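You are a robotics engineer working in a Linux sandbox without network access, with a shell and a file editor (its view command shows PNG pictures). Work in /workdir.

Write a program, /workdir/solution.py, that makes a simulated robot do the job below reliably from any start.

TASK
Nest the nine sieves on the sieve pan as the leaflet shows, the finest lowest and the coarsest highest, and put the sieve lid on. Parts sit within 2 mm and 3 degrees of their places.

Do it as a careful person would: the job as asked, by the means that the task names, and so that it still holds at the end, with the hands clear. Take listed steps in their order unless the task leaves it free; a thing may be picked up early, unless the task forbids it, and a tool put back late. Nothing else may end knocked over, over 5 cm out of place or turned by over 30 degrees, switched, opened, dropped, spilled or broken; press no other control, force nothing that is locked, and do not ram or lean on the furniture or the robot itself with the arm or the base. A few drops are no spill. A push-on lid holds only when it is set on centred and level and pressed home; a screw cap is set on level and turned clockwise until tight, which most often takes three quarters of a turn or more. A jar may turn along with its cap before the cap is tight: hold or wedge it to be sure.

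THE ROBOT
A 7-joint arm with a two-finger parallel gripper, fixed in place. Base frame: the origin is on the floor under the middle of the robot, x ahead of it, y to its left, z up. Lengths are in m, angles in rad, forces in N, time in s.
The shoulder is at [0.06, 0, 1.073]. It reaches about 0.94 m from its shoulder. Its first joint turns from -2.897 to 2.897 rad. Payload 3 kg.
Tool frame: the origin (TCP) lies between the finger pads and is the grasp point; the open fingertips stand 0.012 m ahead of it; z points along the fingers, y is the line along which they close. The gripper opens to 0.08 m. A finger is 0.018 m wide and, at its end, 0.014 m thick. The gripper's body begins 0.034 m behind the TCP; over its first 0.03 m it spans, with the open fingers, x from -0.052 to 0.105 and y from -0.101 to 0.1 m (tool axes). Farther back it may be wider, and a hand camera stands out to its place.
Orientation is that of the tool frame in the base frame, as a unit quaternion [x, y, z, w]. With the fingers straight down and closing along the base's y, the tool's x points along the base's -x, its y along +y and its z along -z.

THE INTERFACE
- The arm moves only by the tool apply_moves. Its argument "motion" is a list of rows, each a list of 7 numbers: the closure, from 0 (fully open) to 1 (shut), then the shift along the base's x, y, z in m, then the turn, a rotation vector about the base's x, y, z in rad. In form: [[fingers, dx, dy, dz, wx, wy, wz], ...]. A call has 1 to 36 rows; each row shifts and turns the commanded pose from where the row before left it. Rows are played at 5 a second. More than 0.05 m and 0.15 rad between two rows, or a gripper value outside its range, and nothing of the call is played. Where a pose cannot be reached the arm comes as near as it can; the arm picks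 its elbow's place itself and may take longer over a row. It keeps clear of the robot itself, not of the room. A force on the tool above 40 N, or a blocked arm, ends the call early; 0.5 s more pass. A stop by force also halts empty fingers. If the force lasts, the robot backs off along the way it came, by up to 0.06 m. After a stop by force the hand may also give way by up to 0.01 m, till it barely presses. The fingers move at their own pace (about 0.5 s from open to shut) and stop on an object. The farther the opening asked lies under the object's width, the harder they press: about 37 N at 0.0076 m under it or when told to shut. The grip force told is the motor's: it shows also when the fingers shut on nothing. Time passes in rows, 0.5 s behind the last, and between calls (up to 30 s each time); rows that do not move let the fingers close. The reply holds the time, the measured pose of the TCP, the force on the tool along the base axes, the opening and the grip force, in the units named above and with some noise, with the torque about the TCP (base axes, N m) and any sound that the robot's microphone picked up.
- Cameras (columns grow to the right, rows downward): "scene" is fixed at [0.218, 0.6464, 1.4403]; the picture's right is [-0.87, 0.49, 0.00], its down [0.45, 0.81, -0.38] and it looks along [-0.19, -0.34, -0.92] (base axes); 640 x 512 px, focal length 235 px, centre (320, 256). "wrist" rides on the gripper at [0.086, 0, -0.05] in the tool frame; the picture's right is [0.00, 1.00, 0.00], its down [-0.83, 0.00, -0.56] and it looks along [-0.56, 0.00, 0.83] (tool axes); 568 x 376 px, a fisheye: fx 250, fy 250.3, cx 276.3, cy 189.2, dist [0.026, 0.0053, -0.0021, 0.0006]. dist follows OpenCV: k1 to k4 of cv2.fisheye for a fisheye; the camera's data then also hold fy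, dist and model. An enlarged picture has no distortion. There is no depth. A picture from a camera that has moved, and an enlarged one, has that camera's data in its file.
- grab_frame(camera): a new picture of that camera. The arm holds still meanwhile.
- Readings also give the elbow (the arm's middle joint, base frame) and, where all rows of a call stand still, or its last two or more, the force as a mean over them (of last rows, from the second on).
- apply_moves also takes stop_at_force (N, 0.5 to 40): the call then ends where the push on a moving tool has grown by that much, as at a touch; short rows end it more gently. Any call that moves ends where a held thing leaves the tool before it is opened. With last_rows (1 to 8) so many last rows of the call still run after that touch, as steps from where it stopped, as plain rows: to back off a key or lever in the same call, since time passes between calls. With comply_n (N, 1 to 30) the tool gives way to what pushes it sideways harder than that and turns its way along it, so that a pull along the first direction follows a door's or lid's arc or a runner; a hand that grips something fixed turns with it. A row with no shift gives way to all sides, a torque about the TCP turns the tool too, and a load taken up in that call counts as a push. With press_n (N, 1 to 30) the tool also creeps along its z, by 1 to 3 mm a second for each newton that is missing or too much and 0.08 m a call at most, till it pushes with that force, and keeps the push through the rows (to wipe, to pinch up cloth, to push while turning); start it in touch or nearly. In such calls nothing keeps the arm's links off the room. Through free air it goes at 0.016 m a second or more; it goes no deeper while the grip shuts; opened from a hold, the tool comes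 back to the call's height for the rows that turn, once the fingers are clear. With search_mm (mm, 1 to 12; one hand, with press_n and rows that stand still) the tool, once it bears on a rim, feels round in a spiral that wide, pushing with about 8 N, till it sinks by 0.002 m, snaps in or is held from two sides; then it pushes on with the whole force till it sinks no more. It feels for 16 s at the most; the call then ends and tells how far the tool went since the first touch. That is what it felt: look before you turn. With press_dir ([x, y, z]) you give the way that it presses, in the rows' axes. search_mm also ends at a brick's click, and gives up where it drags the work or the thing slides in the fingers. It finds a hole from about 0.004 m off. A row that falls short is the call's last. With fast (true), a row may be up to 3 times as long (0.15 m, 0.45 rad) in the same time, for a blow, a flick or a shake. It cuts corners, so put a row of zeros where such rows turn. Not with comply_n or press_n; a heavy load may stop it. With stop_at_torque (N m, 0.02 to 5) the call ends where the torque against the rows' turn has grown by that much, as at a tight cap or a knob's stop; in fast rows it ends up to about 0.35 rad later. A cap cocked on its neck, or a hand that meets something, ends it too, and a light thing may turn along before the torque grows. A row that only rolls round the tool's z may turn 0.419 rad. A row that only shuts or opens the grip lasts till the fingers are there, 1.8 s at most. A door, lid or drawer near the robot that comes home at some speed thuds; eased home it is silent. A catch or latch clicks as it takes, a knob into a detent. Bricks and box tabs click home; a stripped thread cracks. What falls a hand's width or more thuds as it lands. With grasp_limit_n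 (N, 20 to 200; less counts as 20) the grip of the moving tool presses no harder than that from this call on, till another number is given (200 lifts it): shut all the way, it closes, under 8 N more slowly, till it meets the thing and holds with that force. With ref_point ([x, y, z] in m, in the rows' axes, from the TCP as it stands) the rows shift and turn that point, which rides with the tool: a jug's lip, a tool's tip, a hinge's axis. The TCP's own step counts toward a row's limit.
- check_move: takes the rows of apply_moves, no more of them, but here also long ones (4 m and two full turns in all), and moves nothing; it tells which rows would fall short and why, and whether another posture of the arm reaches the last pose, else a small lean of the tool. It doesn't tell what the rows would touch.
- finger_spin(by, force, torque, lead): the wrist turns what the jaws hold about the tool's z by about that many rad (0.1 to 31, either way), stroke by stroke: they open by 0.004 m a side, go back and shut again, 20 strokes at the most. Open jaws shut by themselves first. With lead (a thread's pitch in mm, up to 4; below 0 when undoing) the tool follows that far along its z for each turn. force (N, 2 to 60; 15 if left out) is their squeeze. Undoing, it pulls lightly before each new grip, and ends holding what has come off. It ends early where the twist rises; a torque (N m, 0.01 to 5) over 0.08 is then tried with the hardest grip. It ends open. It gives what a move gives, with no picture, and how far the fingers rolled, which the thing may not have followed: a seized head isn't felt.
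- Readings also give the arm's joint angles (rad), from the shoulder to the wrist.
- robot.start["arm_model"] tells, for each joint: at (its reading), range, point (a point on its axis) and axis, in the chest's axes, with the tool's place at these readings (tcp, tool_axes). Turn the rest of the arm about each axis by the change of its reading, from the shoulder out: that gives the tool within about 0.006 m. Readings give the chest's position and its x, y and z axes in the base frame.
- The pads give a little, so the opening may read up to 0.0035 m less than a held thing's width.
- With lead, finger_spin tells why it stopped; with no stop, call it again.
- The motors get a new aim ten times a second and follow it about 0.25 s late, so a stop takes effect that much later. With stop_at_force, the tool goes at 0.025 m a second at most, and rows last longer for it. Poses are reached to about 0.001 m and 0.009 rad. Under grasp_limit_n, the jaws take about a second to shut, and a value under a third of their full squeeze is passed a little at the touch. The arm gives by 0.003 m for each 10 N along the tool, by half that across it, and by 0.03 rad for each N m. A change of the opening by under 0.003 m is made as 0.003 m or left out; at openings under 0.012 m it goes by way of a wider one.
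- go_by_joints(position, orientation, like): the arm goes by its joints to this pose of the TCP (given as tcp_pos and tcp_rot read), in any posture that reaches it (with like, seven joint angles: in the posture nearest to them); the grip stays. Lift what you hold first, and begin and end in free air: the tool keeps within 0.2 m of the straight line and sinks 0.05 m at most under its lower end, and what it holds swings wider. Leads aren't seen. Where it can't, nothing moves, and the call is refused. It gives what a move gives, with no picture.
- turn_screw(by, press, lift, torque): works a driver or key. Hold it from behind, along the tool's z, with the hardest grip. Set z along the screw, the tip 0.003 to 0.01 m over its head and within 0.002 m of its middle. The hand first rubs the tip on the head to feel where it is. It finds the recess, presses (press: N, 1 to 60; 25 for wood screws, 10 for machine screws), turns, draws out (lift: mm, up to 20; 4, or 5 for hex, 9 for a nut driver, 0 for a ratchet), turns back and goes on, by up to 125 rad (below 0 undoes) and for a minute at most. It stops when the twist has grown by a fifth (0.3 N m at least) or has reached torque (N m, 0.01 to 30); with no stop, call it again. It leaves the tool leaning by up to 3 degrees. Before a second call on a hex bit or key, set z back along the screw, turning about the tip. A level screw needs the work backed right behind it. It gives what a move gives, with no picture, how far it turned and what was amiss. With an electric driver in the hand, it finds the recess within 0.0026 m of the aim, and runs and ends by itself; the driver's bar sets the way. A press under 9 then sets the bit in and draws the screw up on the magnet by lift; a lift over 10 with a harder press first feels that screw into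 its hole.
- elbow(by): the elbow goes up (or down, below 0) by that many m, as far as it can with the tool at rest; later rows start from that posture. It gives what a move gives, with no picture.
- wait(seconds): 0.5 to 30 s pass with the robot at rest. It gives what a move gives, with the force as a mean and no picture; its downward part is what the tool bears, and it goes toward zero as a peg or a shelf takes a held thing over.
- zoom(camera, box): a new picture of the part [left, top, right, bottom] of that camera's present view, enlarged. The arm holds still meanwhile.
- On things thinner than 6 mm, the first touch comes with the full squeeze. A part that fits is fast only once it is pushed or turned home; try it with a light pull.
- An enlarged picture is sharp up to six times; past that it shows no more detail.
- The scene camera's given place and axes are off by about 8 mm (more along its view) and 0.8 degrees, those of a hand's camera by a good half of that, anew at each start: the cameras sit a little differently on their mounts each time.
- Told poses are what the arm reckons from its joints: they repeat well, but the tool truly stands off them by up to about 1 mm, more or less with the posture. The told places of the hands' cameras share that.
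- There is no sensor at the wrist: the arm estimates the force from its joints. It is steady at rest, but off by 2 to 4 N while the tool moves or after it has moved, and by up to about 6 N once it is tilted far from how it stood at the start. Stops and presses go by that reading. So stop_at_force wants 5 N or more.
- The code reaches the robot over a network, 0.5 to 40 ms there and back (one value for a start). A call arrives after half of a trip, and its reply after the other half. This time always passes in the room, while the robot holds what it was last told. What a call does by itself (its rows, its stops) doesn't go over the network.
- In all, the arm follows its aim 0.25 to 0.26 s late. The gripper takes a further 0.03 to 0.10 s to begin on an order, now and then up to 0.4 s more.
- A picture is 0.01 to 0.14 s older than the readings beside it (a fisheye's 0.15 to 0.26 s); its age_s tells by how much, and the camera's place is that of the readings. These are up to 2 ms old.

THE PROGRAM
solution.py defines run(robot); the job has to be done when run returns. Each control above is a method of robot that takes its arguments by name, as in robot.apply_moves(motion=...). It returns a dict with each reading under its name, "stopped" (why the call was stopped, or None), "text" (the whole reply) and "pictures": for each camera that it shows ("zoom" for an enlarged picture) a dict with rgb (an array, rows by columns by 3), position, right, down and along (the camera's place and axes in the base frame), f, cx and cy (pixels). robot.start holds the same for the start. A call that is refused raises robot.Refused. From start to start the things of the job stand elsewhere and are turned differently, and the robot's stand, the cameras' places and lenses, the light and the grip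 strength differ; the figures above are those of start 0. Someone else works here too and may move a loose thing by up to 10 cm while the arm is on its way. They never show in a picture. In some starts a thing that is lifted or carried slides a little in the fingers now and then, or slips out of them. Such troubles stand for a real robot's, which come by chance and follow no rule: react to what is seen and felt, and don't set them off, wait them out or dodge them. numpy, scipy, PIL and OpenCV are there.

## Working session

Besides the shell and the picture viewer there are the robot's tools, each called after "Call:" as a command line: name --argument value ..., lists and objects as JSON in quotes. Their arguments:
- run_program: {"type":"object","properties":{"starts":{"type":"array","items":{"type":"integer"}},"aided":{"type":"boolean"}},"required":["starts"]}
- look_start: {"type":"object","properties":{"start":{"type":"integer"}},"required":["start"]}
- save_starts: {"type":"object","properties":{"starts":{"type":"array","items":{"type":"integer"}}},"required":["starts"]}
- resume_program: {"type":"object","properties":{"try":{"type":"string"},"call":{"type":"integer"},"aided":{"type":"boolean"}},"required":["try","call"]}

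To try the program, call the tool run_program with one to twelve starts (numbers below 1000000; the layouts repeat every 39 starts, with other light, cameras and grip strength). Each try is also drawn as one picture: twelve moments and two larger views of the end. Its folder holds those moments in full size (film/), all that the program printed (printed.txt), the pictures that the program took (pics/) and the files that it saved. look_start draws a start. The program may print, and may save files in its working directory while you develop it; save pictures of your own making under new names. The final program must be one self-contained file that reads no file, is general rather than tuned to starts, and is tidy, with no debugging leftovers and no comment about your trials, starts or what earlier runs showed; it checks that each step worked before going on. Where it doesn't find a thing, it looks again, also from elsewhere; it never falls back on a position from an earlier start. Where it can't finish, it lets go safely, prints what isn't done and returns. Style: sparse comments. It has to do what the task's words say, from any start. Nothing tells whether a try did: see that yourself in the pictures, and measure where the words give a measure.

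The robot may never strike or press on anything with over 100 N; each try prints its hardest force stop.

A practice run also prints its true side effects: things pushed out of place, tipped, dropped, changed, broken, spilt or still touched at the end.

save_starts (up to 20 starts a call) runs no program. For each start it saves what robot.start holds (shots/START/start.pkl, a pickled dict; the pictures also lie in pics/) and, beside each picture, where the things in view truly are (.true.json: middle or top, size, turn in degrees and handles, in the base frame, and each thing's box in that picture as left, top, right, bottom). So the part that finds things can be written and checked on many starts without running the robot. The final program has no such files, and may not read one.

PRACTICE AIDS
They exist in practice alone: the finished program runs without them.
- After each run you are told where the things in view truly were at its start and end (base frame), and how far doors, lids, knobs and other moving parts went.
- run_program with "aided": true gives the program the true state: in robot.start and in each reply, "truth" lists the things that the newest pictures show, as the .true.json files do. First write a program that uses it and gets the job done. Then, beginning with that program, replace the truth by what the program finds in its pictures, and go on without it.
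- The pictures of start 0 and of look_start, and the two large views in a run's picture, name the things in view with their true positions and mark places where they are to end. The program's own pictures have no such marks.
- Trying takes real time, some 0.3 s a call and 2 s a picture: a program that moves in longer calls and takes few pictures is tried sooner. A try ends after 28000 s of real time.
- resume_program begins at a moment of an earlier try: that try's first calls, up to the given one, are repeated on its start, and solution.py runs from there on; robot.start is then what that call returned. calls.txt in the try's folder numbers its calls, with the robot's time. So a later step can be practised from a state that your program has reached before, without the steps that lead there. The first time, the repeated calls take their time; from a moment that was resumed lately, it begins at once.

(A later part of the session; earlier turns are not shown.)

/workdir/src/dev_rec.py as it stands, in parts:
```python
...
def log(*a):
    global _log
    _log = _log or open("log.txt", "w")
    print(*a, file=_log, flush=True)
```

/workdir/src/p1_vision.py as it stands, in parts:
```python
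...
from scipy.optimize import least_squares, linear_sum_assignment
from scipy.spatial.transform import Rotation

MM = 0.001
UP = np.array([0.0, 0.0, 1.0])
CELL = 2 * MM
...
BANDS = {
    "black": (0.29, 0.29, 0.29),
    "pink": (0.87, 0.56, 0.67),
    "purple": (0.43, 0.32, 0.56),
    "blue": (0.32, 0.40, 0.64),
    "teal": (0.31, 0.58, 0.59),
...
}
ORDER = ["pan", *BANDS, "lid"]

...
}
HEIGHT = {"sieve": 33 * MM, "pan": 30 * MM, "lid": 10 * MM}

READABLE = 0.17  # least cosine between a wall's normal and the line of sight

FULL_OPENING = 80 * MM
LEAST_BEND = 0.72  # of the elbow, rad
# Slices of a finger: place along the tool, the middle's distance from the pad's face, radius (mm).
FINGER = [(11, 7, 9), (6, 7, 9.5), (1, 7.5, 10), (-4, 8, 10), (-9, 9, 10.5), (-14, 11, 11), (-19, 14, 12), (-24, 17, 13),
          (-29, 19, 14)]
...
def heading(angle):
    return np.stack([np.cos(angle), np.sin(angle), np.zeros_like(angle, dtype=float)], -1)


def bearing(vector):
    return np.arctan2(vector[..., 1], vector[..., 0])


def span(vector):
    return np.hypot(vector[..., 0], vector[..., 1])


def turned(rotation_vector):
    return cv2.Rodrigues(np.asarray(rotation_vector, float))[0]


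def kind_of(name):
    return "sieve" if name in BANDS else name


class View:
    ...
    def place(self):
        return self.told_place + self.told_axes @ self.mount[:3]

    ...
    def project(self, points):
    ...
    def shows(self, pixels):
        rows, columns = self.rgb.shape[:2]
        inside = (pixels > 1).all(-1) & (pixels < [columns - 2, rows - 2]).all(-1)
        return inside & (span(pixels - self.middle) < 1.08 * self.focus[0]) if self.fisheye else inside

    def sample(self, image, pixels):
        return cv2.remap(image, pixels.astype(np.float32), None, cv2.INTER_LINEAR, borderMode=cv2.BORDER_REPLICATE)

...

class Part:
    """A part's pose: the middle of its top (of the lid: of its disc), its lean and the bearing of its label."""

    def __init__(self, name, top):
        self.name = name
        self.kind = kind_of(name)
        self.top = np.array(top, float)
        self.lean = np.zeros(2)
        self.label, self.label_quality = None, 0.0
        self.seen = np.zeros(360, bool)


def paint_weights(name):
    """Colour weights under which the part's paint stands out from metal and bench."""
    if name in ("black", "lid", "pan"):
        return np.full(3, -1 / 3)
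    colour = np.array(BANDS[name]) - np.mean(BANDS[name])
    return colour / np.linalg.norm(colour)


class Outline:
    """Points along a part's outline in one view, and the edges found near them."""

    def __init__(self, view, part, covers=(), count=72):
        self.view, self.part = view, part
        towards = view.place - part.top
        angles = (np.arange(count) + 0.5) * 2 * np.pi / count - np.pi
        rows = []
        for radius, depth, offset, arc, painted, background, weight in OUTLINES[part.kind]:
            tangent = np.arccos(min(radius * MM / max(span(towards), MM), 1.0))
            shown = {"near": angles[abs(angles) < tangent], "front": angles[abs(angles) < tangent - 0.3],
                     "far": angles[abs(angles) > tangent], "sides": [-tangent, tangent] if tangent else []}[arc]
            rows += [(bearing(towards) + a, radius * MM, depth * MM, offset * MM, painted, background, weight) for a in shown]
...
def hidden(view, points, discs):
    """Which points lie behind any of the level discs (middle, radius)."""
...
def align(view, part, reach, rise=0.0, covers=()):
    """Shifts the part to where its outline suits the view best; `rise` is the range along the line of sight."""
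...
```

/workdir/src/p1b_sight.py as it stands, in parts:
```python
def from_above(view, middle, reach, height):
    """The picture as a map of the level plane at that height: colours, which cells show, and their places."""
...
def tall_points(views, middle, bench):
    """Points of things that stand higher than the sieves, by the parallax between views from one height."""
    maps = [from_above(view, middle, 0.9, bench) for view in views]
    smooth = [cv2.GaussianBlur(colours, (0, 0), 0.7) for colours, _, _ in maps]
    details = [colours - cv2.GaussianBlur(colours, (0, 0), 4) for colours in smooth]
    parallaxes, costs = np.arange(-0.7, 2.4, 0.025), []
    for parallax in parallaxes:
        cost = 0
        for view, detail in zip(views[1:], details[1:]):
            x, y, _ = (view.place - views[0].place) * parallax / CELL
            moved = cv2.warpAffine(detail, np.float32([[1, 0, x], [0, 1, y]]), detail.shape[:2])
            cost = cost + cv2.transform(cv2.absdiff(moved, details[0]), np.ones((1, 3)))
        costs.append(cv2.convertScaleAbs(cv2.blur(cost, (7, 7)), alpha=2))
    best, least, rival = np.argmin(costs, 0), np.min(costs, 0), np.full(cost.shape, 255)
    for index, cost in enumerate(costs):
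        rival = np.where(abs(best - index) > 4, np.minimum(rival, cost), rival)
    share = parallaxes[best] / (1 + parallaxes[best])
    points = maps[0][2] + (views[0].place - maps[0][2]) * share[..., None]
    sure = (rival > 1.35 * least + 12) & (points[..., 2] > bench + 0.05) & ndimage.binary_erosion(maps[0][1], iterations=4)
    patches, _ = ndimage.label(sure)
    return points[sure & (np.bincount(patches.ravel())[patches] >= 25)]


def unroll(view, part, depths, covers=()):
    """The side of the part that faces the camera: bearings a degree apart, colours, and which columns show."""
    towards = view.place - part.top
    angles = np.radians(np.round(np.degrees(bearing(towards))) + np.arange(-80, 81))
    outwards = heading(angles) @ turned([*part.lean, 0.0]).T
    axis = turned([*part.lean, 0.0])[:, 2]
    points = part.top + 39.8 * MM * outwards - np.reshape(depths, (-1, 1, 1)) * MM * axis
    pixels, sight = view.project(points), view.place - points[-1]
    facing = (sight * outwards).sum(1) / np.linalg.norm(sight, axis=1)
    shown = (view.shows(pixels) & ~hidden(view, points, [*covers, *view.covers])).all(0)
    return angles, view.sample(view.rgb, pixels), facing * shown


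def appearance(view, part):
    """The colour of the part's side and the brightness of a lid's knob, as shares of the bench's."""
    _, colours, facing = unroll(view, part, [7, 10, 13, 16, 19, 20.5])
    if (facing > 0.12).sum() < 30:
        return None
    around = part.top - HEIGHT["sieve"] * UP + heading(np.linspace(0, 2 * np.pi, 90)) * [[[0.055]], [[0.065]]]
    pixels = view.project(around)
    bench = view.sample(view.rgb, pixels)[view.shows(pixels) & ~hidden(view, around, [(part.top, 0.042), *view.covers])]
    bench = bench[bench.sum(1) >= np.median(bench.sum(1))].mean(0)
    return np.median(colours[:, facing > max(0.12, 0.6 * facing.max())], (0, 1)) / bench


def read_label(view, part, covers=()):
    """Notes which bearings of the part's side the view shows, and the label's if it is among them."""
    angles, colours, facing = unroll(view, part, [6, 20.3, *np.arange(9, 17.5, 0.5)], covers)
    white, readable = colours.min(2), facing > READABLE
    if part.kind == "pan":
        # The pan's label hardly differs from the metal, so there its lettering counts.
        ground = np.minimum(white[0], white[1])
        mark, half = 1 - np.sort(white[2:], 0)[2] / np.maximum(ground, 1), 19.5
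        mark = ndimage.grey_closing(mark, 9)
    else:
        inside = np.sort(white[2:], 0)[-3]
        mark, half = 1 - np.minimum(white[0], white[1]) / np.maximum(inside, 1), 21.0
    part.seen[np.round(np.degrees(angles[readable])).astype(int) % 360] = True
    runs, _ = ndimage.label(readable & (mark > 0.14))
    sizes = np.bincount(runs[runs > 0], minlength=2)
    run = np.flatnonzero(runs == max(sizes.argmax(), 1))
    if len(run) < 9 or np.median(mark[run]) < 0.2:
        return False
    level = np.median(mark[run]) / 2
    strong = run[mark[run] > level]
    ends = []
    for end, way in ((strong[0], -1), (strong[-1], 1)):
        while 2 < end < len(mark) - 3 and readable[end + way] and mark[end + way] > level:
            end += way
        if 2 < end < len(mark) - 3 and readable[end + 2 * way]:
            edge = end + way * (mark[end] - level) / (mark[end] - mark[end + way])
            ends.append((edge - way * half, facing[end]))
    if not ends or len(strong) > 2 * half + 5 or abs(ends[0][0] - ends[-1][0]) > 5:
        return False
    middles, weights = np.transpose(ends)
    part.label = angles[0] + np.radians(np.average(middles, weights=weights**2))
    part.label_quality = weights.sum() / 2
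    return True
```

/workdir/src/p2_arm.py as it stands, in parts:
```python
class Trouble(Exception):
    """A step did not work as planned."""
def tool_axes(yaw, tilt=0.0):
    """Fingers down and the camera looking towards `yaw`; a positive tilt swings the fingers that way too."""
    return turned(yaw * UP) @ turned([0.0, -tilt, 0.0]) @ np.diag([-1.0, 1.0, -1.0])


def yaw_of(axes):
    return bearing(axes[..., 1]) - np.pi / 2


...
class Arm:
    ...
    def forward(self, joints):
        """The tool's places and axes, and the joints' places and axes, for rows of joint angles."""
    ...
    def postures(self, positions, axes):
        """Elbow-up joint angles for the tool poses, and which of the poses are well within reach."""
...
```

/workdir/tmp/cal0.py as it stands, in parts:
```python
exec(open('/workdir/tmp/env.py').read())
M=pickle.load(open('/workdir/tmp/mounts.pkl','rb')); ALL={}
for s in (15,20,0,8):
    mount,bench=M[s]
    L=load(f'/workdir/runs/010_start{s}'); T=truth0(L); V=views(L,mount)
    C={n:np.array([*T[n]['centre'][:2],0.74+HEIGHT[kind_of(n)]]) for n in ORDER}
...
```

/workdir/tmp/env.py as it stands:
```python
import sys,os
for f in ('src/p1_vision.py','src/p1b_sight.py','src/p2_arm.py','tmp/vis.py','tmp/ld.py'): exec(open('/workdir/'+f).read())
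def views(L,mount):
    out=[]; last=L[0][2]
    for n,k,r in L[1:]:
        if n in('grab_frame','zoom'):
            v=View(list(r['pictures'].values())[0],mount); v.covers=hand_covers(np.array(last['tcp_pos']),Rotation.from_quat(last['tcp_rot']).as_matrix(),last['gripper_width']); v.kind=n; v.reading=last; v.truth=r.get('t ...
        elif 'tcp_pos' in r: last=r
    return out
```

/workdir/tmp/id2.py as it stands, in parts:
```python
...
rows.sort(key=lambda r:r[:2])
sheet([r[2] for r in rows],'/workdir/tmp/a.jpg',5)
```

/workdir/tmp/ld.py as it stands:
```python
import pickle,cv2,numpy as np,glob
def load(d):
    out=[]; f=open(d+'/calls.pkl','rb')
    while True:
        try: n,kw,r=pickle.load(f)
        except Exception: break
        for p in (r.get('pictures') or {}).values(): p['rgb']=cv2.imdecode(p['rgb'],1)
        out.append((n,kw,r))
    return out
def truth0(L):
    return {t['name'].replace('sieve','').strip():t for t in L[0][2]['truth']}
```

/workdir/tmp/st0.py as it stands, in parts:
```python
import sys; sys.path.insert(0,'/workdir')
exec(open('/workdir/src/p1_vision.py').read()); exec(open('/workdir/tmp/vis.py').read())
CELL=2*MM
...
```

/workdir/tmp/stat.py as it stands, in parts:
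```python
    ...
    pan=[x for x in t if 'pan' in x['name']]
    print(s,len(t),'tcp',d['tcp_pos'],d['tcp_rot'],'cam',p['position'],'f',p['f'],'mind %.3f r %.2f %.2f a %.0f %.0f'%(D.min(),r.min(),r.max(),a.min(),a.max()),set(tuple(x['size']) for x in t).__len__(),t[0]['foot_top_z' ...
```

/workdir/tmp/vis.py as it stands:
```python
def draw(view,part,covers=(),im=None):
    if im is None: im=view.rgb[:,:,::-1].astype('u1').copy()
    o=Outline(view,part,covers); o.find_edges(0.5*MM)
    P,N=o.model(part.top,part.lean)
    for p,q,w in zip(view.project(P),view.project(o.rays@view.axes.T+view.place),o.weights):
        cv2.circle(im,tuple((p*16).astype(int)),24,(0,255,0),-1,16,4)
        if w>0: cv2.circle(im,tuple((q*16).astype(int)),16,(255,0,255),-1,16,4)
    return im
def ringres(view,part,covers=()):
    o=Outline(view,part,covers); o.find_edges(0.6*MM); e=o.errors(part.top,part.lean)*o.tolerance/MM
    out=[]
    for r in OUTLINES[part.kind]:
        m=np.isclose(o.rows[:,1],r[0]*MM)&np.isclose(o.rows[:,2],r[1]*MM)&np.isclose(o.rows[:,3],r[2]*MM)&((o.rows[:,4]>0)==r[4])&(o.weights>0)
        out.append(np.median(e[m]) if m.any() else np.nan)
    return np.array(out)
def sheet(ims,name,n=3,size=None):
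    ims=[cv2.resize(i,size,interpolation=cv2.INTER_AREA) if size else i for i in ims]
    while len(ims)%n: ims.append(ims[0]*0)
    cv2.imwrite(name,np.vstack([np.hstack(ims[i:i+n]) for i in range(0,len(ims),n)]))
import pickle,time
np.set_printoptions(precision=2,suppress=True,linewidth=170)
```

```bash
cd /workdir; python - <<'EOF'
p='/workdir/src/p1_vision.py'; s=open(p).read()
a=s.index('class Part:'); b=s.index('def paint_weights')
s=s[:a]+'''class Part:
    """A part's pose: the middle of its top (of the lid: of its disc), its lean and the bearing of a label."""

    def __init__(self, name, top, label=None):
        self.name, self.kind = name, kind_of(name)
        self.top, self.lean, self.label = np.array(top, float), np.zeros(2), label

    @property
    def axes(self):
        return turned([*self.lean, 0.0])

    def moved(self, turn, shift):
        part = Part(self.name, turn @ self.top + shift)
        axis = turn @ self.axes[:, 2]
        part.lean = np.cross(UP, axis)[:2] / np.sinc(np.arctan2(span(axis), axis[2]) / np.pi)
        if self.label is not None:
            part.label = bearing(part.axes.T @ turn @ self.axes @ heading(self.label))
        return part

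    def hull(self, margin=0.0):
        """Points round the part's top and foot."""
        ring = heading(np.linspace(0, 2 * np.pi, 16, endpoint=False)) * (RADIUS + margin)
        return self.top + np.r_[ring + margin / 2 * UP, ring - (HEIGHT[self.kind] + margin / 2) * UP] @ self.axes.T

    def covers(self):
        """Discs that stand for what the part hides."""
        flange = HEIGHT[self.kind] - SKIRT
        discs = [(1.2 * MM, 41 * MM), (flange / 2, 40.5 * MM), (flange, 41.2 * MM), (HEIGHT[self.kind], 38.5 * MM)]
        return [(self.top - depth * self.axes[:, 2], radius) for depth, radius in discs]


'''+s[b:]
s=s.replace('''"lid": 10 * MM}
''','''"lid": 10 * MM}
RADIUS = 40.6 * MM
SKIRT = 7 * MM  # how deep a part sinks into the one below
KNOB_HEIGHT = 19 * MM
BENCH_GUESS = 0.74
''')
s=s.replace("from scipy.spatial.transform","from scipy.spatial import Delaunay, cKDTree\nfrom scipy.spatial.transform")
open(p,'w').write(s)

p='/workdir/src/p1b_sight.py'; s=open(p).read()
s=s.replace('''    outwards = heading(angles) @ turned([*part.lean, 0.0]).T
    axis = turned([*part.lean, 0.0])[:, 2]
    points = part.top + 39.8 * MM * outwards - np.reshape(depths, (-1, 1, 1)) * MM * axis
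''','''    outwards = heading(angles) @ part.axes.T
    points = part.top + 39.8 * MM * outwards - np.reshape(depths, (-1, 1, 1)) * MM * part.axes[:, 2]
''')
a=s.index('def appearance'); b=s.index('def read_label')
s=s[:a]+'''def side_colour(view, part):
    """The colour of the part's side as a share of the bench's, and how well the view shows it."""
    _, colours, facing = unroll(view, part, [7, 9, 11, 13, 15, 17, 19])
    around = part.top - HEIGHT["sieve"] * UP + heading(np.linspace(0, 2 * np.pi, 90)) * [[[0.055]], [[0.065]]]
    pixels = view.project(around)
    bench = view.sample(view.rgb, pixels)[view.shows(pixels) & ~hidden(view, around, [*part.covers(), *view.covers])]
    if (facing > 0.1).sum() < 40 or len(bench) < 10:
        return np.zeros(3), 0.0
    bench = bench[bench.sum(1) >= np.median(bench.sum(1))].mean(0)
    side = colours[:, facing > max(0.1, 0.4 * facing.max())].reshape(-1, 3) / bench
    return np.median(side[side.min(1) <= np.median(side.min(1))], 0), facing.max()


def colour_mismatch(colour, name):
    expected = np.array(BANDS.get(name, METAL))
    tint, expected_tint = (np.log(c + 0.1) - np.log(c + 0.1).mean() for c in (colour, expected))
    strength = np.clip(tint @ expected_tint / max(expected_tint @ expected_tint, 1e-6), 0.6, 1.6)
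    return np.hypot(np.linalg.norm(tint - strength * expected_tint), 0.3 * np.log((colour.mean() + 0.1) / (expected.mean() + 0.1)))


'''+s[b:]
s=s.replace('''    """Notes which bearings of the part's side the view shows, and the label's if it is among them."""''','''    """The bearing of a label on the part's side and how well the view shows it, or (None, 0)."""''')
s=s.replace("    part.seen[np.round(np.degrees(angles[readable])).astype(int) % 360] = True\n","")
s=s.replace("        return False\n","        return None, 0.0\n")
s=s.replace('''    part.label = angles[0] + np.radians(np.average(middles, weights=weights**2))
    part.label_quality = weights.sum() / 2
    return True
''','''    return angles[0] + np.radians(np.average(middles, weights=weights**2)), weights.sum() / 2
''')
s=s.replace("mark = ndimage.grey_closing(mark, 9)","mark = ndimage.grey_closing(mark, 11)")
s=s.replace("maps = [from_above(view, middle, 0.9, bench) for view in views]","maps = [from_above(view, middle, 0.9, bench + 0.1) for view in views]")
s=s.replace("np.arange(-0.7, 2.4, 0.025)","np.arange(-0.74, 1.8, 0.02)")
open(p,'w').write(s)
p='/workdir/src/p1_vision.py'; s=open(p).read()
s=s.replace('ORDER = ["pan"','METAL = (0.65, 0.65, 0.65)\nORDER = ["pan"')
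open(p,'w').write(s)
EOF
cat > src/p3_room.py <<'EOF'


def hand_points():
    """Points on the outside of the gripper's body, the camera and the wrist, in the tool frame."""
    points = [90 * heading(np.linspace(0, 2 * np.pi, 24, endpoint=False)) - 125 * UP]
    for back, front, half_width in ((-32, 32, 102), (-52, 115, 26)):
        for z, spacing in ((-34, 16), (-90, 50)):
            xs, ys = (np.linspace(a, b, round((b - a) / spacing) + 1) for a, b in ((back, front), (-half_width, half_width)))
            points.append(np.stack(np.meshgrid(xs, ys, [z]), -1).reshape(-1, 3))
    return np.vstack(points) * MM


def gap_to_columns(points, columns):
    """Distances from the points to the nearest upright cylinder of the parts' radius, given by its top."""
    apart = points[..., None, :] - np.reshape([*columns, [9.0, 9.0, 0.0]], (-1, 3))
    return np.hypot(np.maximum(span(apart) - RADIUS, 0), np.maximum(apart[..., 2], 0)).min(-1)


class Room:
    """What stands where, and how near the arm comes to it."""

    def __init__(self, arm):
        self.arm, self.hand = arm, hand_points()
        self.bench = BENCH_GUESS
        self.stack, self.loose = [], {}
        self.fixtures = cKDTree([[9.0, 9.0, 0.0]])

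    def set_fixtures(self, points):
        """Takes the points that belong to no part as the tops of things that reach down to the bench."""
        for part in [*self.stack, *self.loose.values()]:
            points = points[(span(points - part.top) > RADIUS + 12 * MM) | (points[:, 2] > part.top[2] + 0.045)]
        cells = np.unique(np.round(points[span(points - self.arm.shoulder) > 0.25] / (8 * MM)), axis=0) * 8 * MM
        if len(cells):
            cells = cells[cKDTree(cells).query_ball_point(cells, 0.03, return_length=True) >= 12]
        columns = [cells[cells[:, 2] - drop > self.bench] - drop * UP for drop in np.arange(0, 0.5, 8 * MM)]
        self.fixtures = cKDTree(np.unique(np.round(np.vstack([*columns, [[9.0, 9.0, 0.0]]]), 4), axis=0))

    def columns(self, but=None):
        parts = [*self.stack[-1:], *self.loose.values()]
        return [part.top + (part.kind == "lid") * KNOB_HEIGHT * UP for part in parts if part.name != but]

    def gap(self, points, columns, reach=ROOMY):
        near = self.fixtures.query(points, distance_upper_bound=reach)[0]
        return np.minimum(near, gap_to_columns(points, columns))

    def clearance(self, joints, opening, columns, finger_columns=None, load=None):
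        """For each posture, the least gap between the arm, with any load, and the things round it."""
        tool, axes, places, ways = self.arm.forward(joints)

        def in_room(points):
            return tool[:, None] + points @ axes.swapaxes(1, 2)

        hand = in_room(self.hand if load is None else np.r_[self.hand, load])
        gaps = [self.gap(hand, columns), hand[..., 2] - self.bench]
        fingers = in_room(np.array([[0, side * (opening + 2 * out * MM) / 2, z * MM] for z, out, _ in FINGER for side in (-1, 1)]))
        thickness = np.repeat([radius - 6 for *_, radius in FINGER], 2) * MM
        gaps.append(self.gap(fingers, columns if finger_columns is None else finger_columns, 2 * ROOMY) - thickness)
        elbow, wrist, across = places[:, 3], places[:, 5], ways[:, 5]
        links = [tool - 0.2 * axes[..., 2], wrist + 0.05 * across, wrist - 0.05 * across]
        links = np.stack(links + [wrist + share * (elbow - wrist) for share in np.linspace(0, 1, 8)], 1)
        gaps.append(self.gap(links, columns, ROOMY + 0.07) - 0.07)
        return np.minimum(np.concatenate(gaps, 1).min(1), ROOMY)

    def route(self, goal, load=None, but=None):
        """The postures to pass on the way to the goal: the lowest way that is clear."""
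        arm = self.arm
        ends = np.array([arm.joints, goal])
        places, axes, _, _ = arm.forward(ends)
        ways = [[goal]]
        for height in np.arange(places[:, 2].min() + 0.03, self.bench + 0.5, 0.03):
            over = [self.posture_over(place, yaw, height) for place, yaw in zip(places, yaw_of(axes))]
            needed = [via for via, place in zip(over, places) if height > place[2] + 0.01]
            ways += [[via, goal] for via in needed] + [[*needed, goal]] * (len(needed) == 2)
        opening, columns = arm.reading["gripper_width"], self.columns(but)
        wanted = min(20 * MM, *self.clearance(ends, opening, columns, load=load)) - 3 * MM
        best = -1.0, None
        for way in ways:
            stops = [arm.joints, *way]
            path = np.vstack([np.linspace(a, b, int(abs(b - a).max() / 0.04) + 3) for a, b in zip(stops, stops[1:])])
            gaps = self.clearance(path, opening, columns, load=load)
            away = np.minimum(*(abs(path - end).max(1) for end in ends)) > 0.15
            if gaps.min() >= wanted and (gaps[away] >= 17 * MM).all():
                return way
            best = max(best, (gaps.min(), way), key=lambda entry: entry[0])
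        if best[0] < min(wanted, TIGHT / 2):
            raise Trouble("there is no clear way for the arm")
        return best[1]

    def posture_over(self, place, yaw, height):
        """A posture at that height over the place, or as near to it as the arm reaches."""
        back = np.arange(0, 0.3, 0.02)[:, None] * heading(bearing(self.arm.shoulder - place))
        joints, reached = self.arm.postures([*place[:2], height] + back, [tool_axes(yaw)] * len(back))
        return joints[reached.argmax()]
EOF
cat >> src/p1_vision.py <<'EOF'
EOF
python - <<'EOF'
p='/workdir/src/p1_vision.py'; s=open(p).read()
s=s.replace("LEAST_BEND =","""GRIP_DEPTH = 7 * MM  # of the tool point under a sieve's rim
HOVER = 50 * MM
ROOMY, TIGHT = 25 * MM, 7 * MM  # gaps to other things: as good as any, and the least that will do
LEAST_BEND =""")
open(p,'w').write(s)
EOF
cat > tmp/plan0.py <<'EOF'
exec(open('/workdir/tmp/env.py').read()); exec(open('/workdir/src/p3_room.py').read())
M=pickle.load(open('/workdir/tmp/mounts.pkl','rb'))
class R: pass
ims=[]
for s in (15,20,0,8):
    mount,bench=M[s]
    L=load(f'/workdir/runs/010_start{s}'); T=truth0(L); V=views(L,mount); r=R(); r.start=L[0][2]
    room=Room(Arm(r)); C={n:np.array([*T[n]['centre'][:2],0.74+HEIGHT[kind_of(n)]]) for n in ORDER}; mid=np.mean(list(C.values()),0)
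    room.loose={n:Part(n,c) for n,c in C.items()}
    t0=time.time(); X=np.vstack([tall_points([V[k+2],V[k],V[k+1]],mid,0.74) for k in (0,14,28)]); room.set_fixtures(X); X=room.fixtures.data; print(s,len(X),time.time()-t0)
    out=(from_above(V[2],mid,0.6,0.74)[0][:,:,::-1]*0.7).astype('u1').copy()
    X=X[np.argsort(X[:,2])]; X=X[(abs(X-mid)[:,:2]<0.6).all(1)]
    ij=((X[:,:2]-(mid[:2]-0.6))/CELL).astype(int); col=cv2.applyColorMap(np.clip((X[:,2]-0.74)/0.35*255,0,255).astype('u1')[:,None],cv2.COLORMAP_JET)[:,0]
    for (i,j),c in zip(ij,col): out[j-2:j+2,i-2:i+2]=c
    for c in C.values(): cv2.circle(out,tuple(((c[:2]-(mid[:2]-0.6))/CELL).astype(int)),20,(255,255,255),1)
    TT={}
    for v in V: TT.update({t['name']:t for t in v.truth})
    for n,t in TT.items():
        if t.get('foot_top_z',[0,0])[1]>0.79 and 'size' in t:
            b=cv2.boxPoints((tuple((np.array(t['centre'][:2])-(mid[:2]-0.6))/CELL),tuple(np.array(t['size'][:2])/CELL),t.get('yaw',0))); cv2.polylines(out,[b.astype(int)],True,(255,0,255),1)
    ims.append(out[::-1].copy())
    for n in ORDER[:10]:
        k=ORDER.index(n); cs=[]
        for st in range(3):
            v=V[st*14+3+k]; q=Part(n,C[n]); a=align(v,q,5*MM,2*MM); cs.append(side_colour(v,q) if a>0.3 else (np.zeros(3),0))
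        col=np.average([c for c,w in cs],0,[w*w+1e-9 for c,w in cs]); mm=np.array([colour_mismatch(col,m) for m in ORDER[:10]])
        if s in (15,0): print('  %-7s'%n,col,'own %.2f next %.2f %s'%(mm[k],np.delete(mm,k).min(),np.delete(ORDER[:10],k)[np.delete(mm,k).argmin()]))
sheet(ims,'/workdir/tmp/a.jpg',2)
EOF
python tmp/plan0.py
```

```text
15 57064 9.87160038948059
  pan     [0.59 0.6  0.6 ] own 0.02 next 0.17 black
  black   [0.23 0.23 0.23] own 0.05 next 0.22 green
  pink    [0.85 0.53 0.64] own 0.01 next 0.17 red
  purple  [0.36 0.28 0.47] own 0.04 next 0.23 blue
  blue    [0.25 0.35 0.67] own 0.02 next 0.36 teal
  teal    [0.27 0.59 0.6 ] own 0.00 next 0.33 blue
  green   [0.28 0.49 0.29] own 0.03 next 0.32 teal
  yellow  [0.72 0.6  0.22] own 0.07 next 0.31 orange
  orange  [0.87 0.5  0.28] own 0.03 next 0.30 yellow
  red     [0.67 0.27 0.26] own 0.04 next 0.26 orange
20 61600 8.890622854232788
0 65743 9.767802953720093
  pan     [0.66 0.67 0.68] own 0.01 next 0.17 pink
  black   [0.25 0.25 0.25] own 0.04 next 0.21 green
  pink    [0.83 0.53 0.64] own 0.01 next 0.18 red
  purple  [0.37 0.26 0.49] own 0.04 next 0.26 blue
  blue    [0.26 0.36 0.66] own 0.02 next 0.35 teal
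  teal    [0.22 0.48 0.49] own 0.05 next 0.32 blue
  green   [0.28 0.5  0.3 ] own 0.02 next 0.31 teal
  yellow  [0.73 0.61 0.24] own 0.07 next 0.29 orange
  orange  [0.87 0.46 0.21] own 0.08 next 0.33 yellow
  red     [0.64 0.27 0.26] own 0.04 next 0.25 orange
8 66729 9.908632278442383
```

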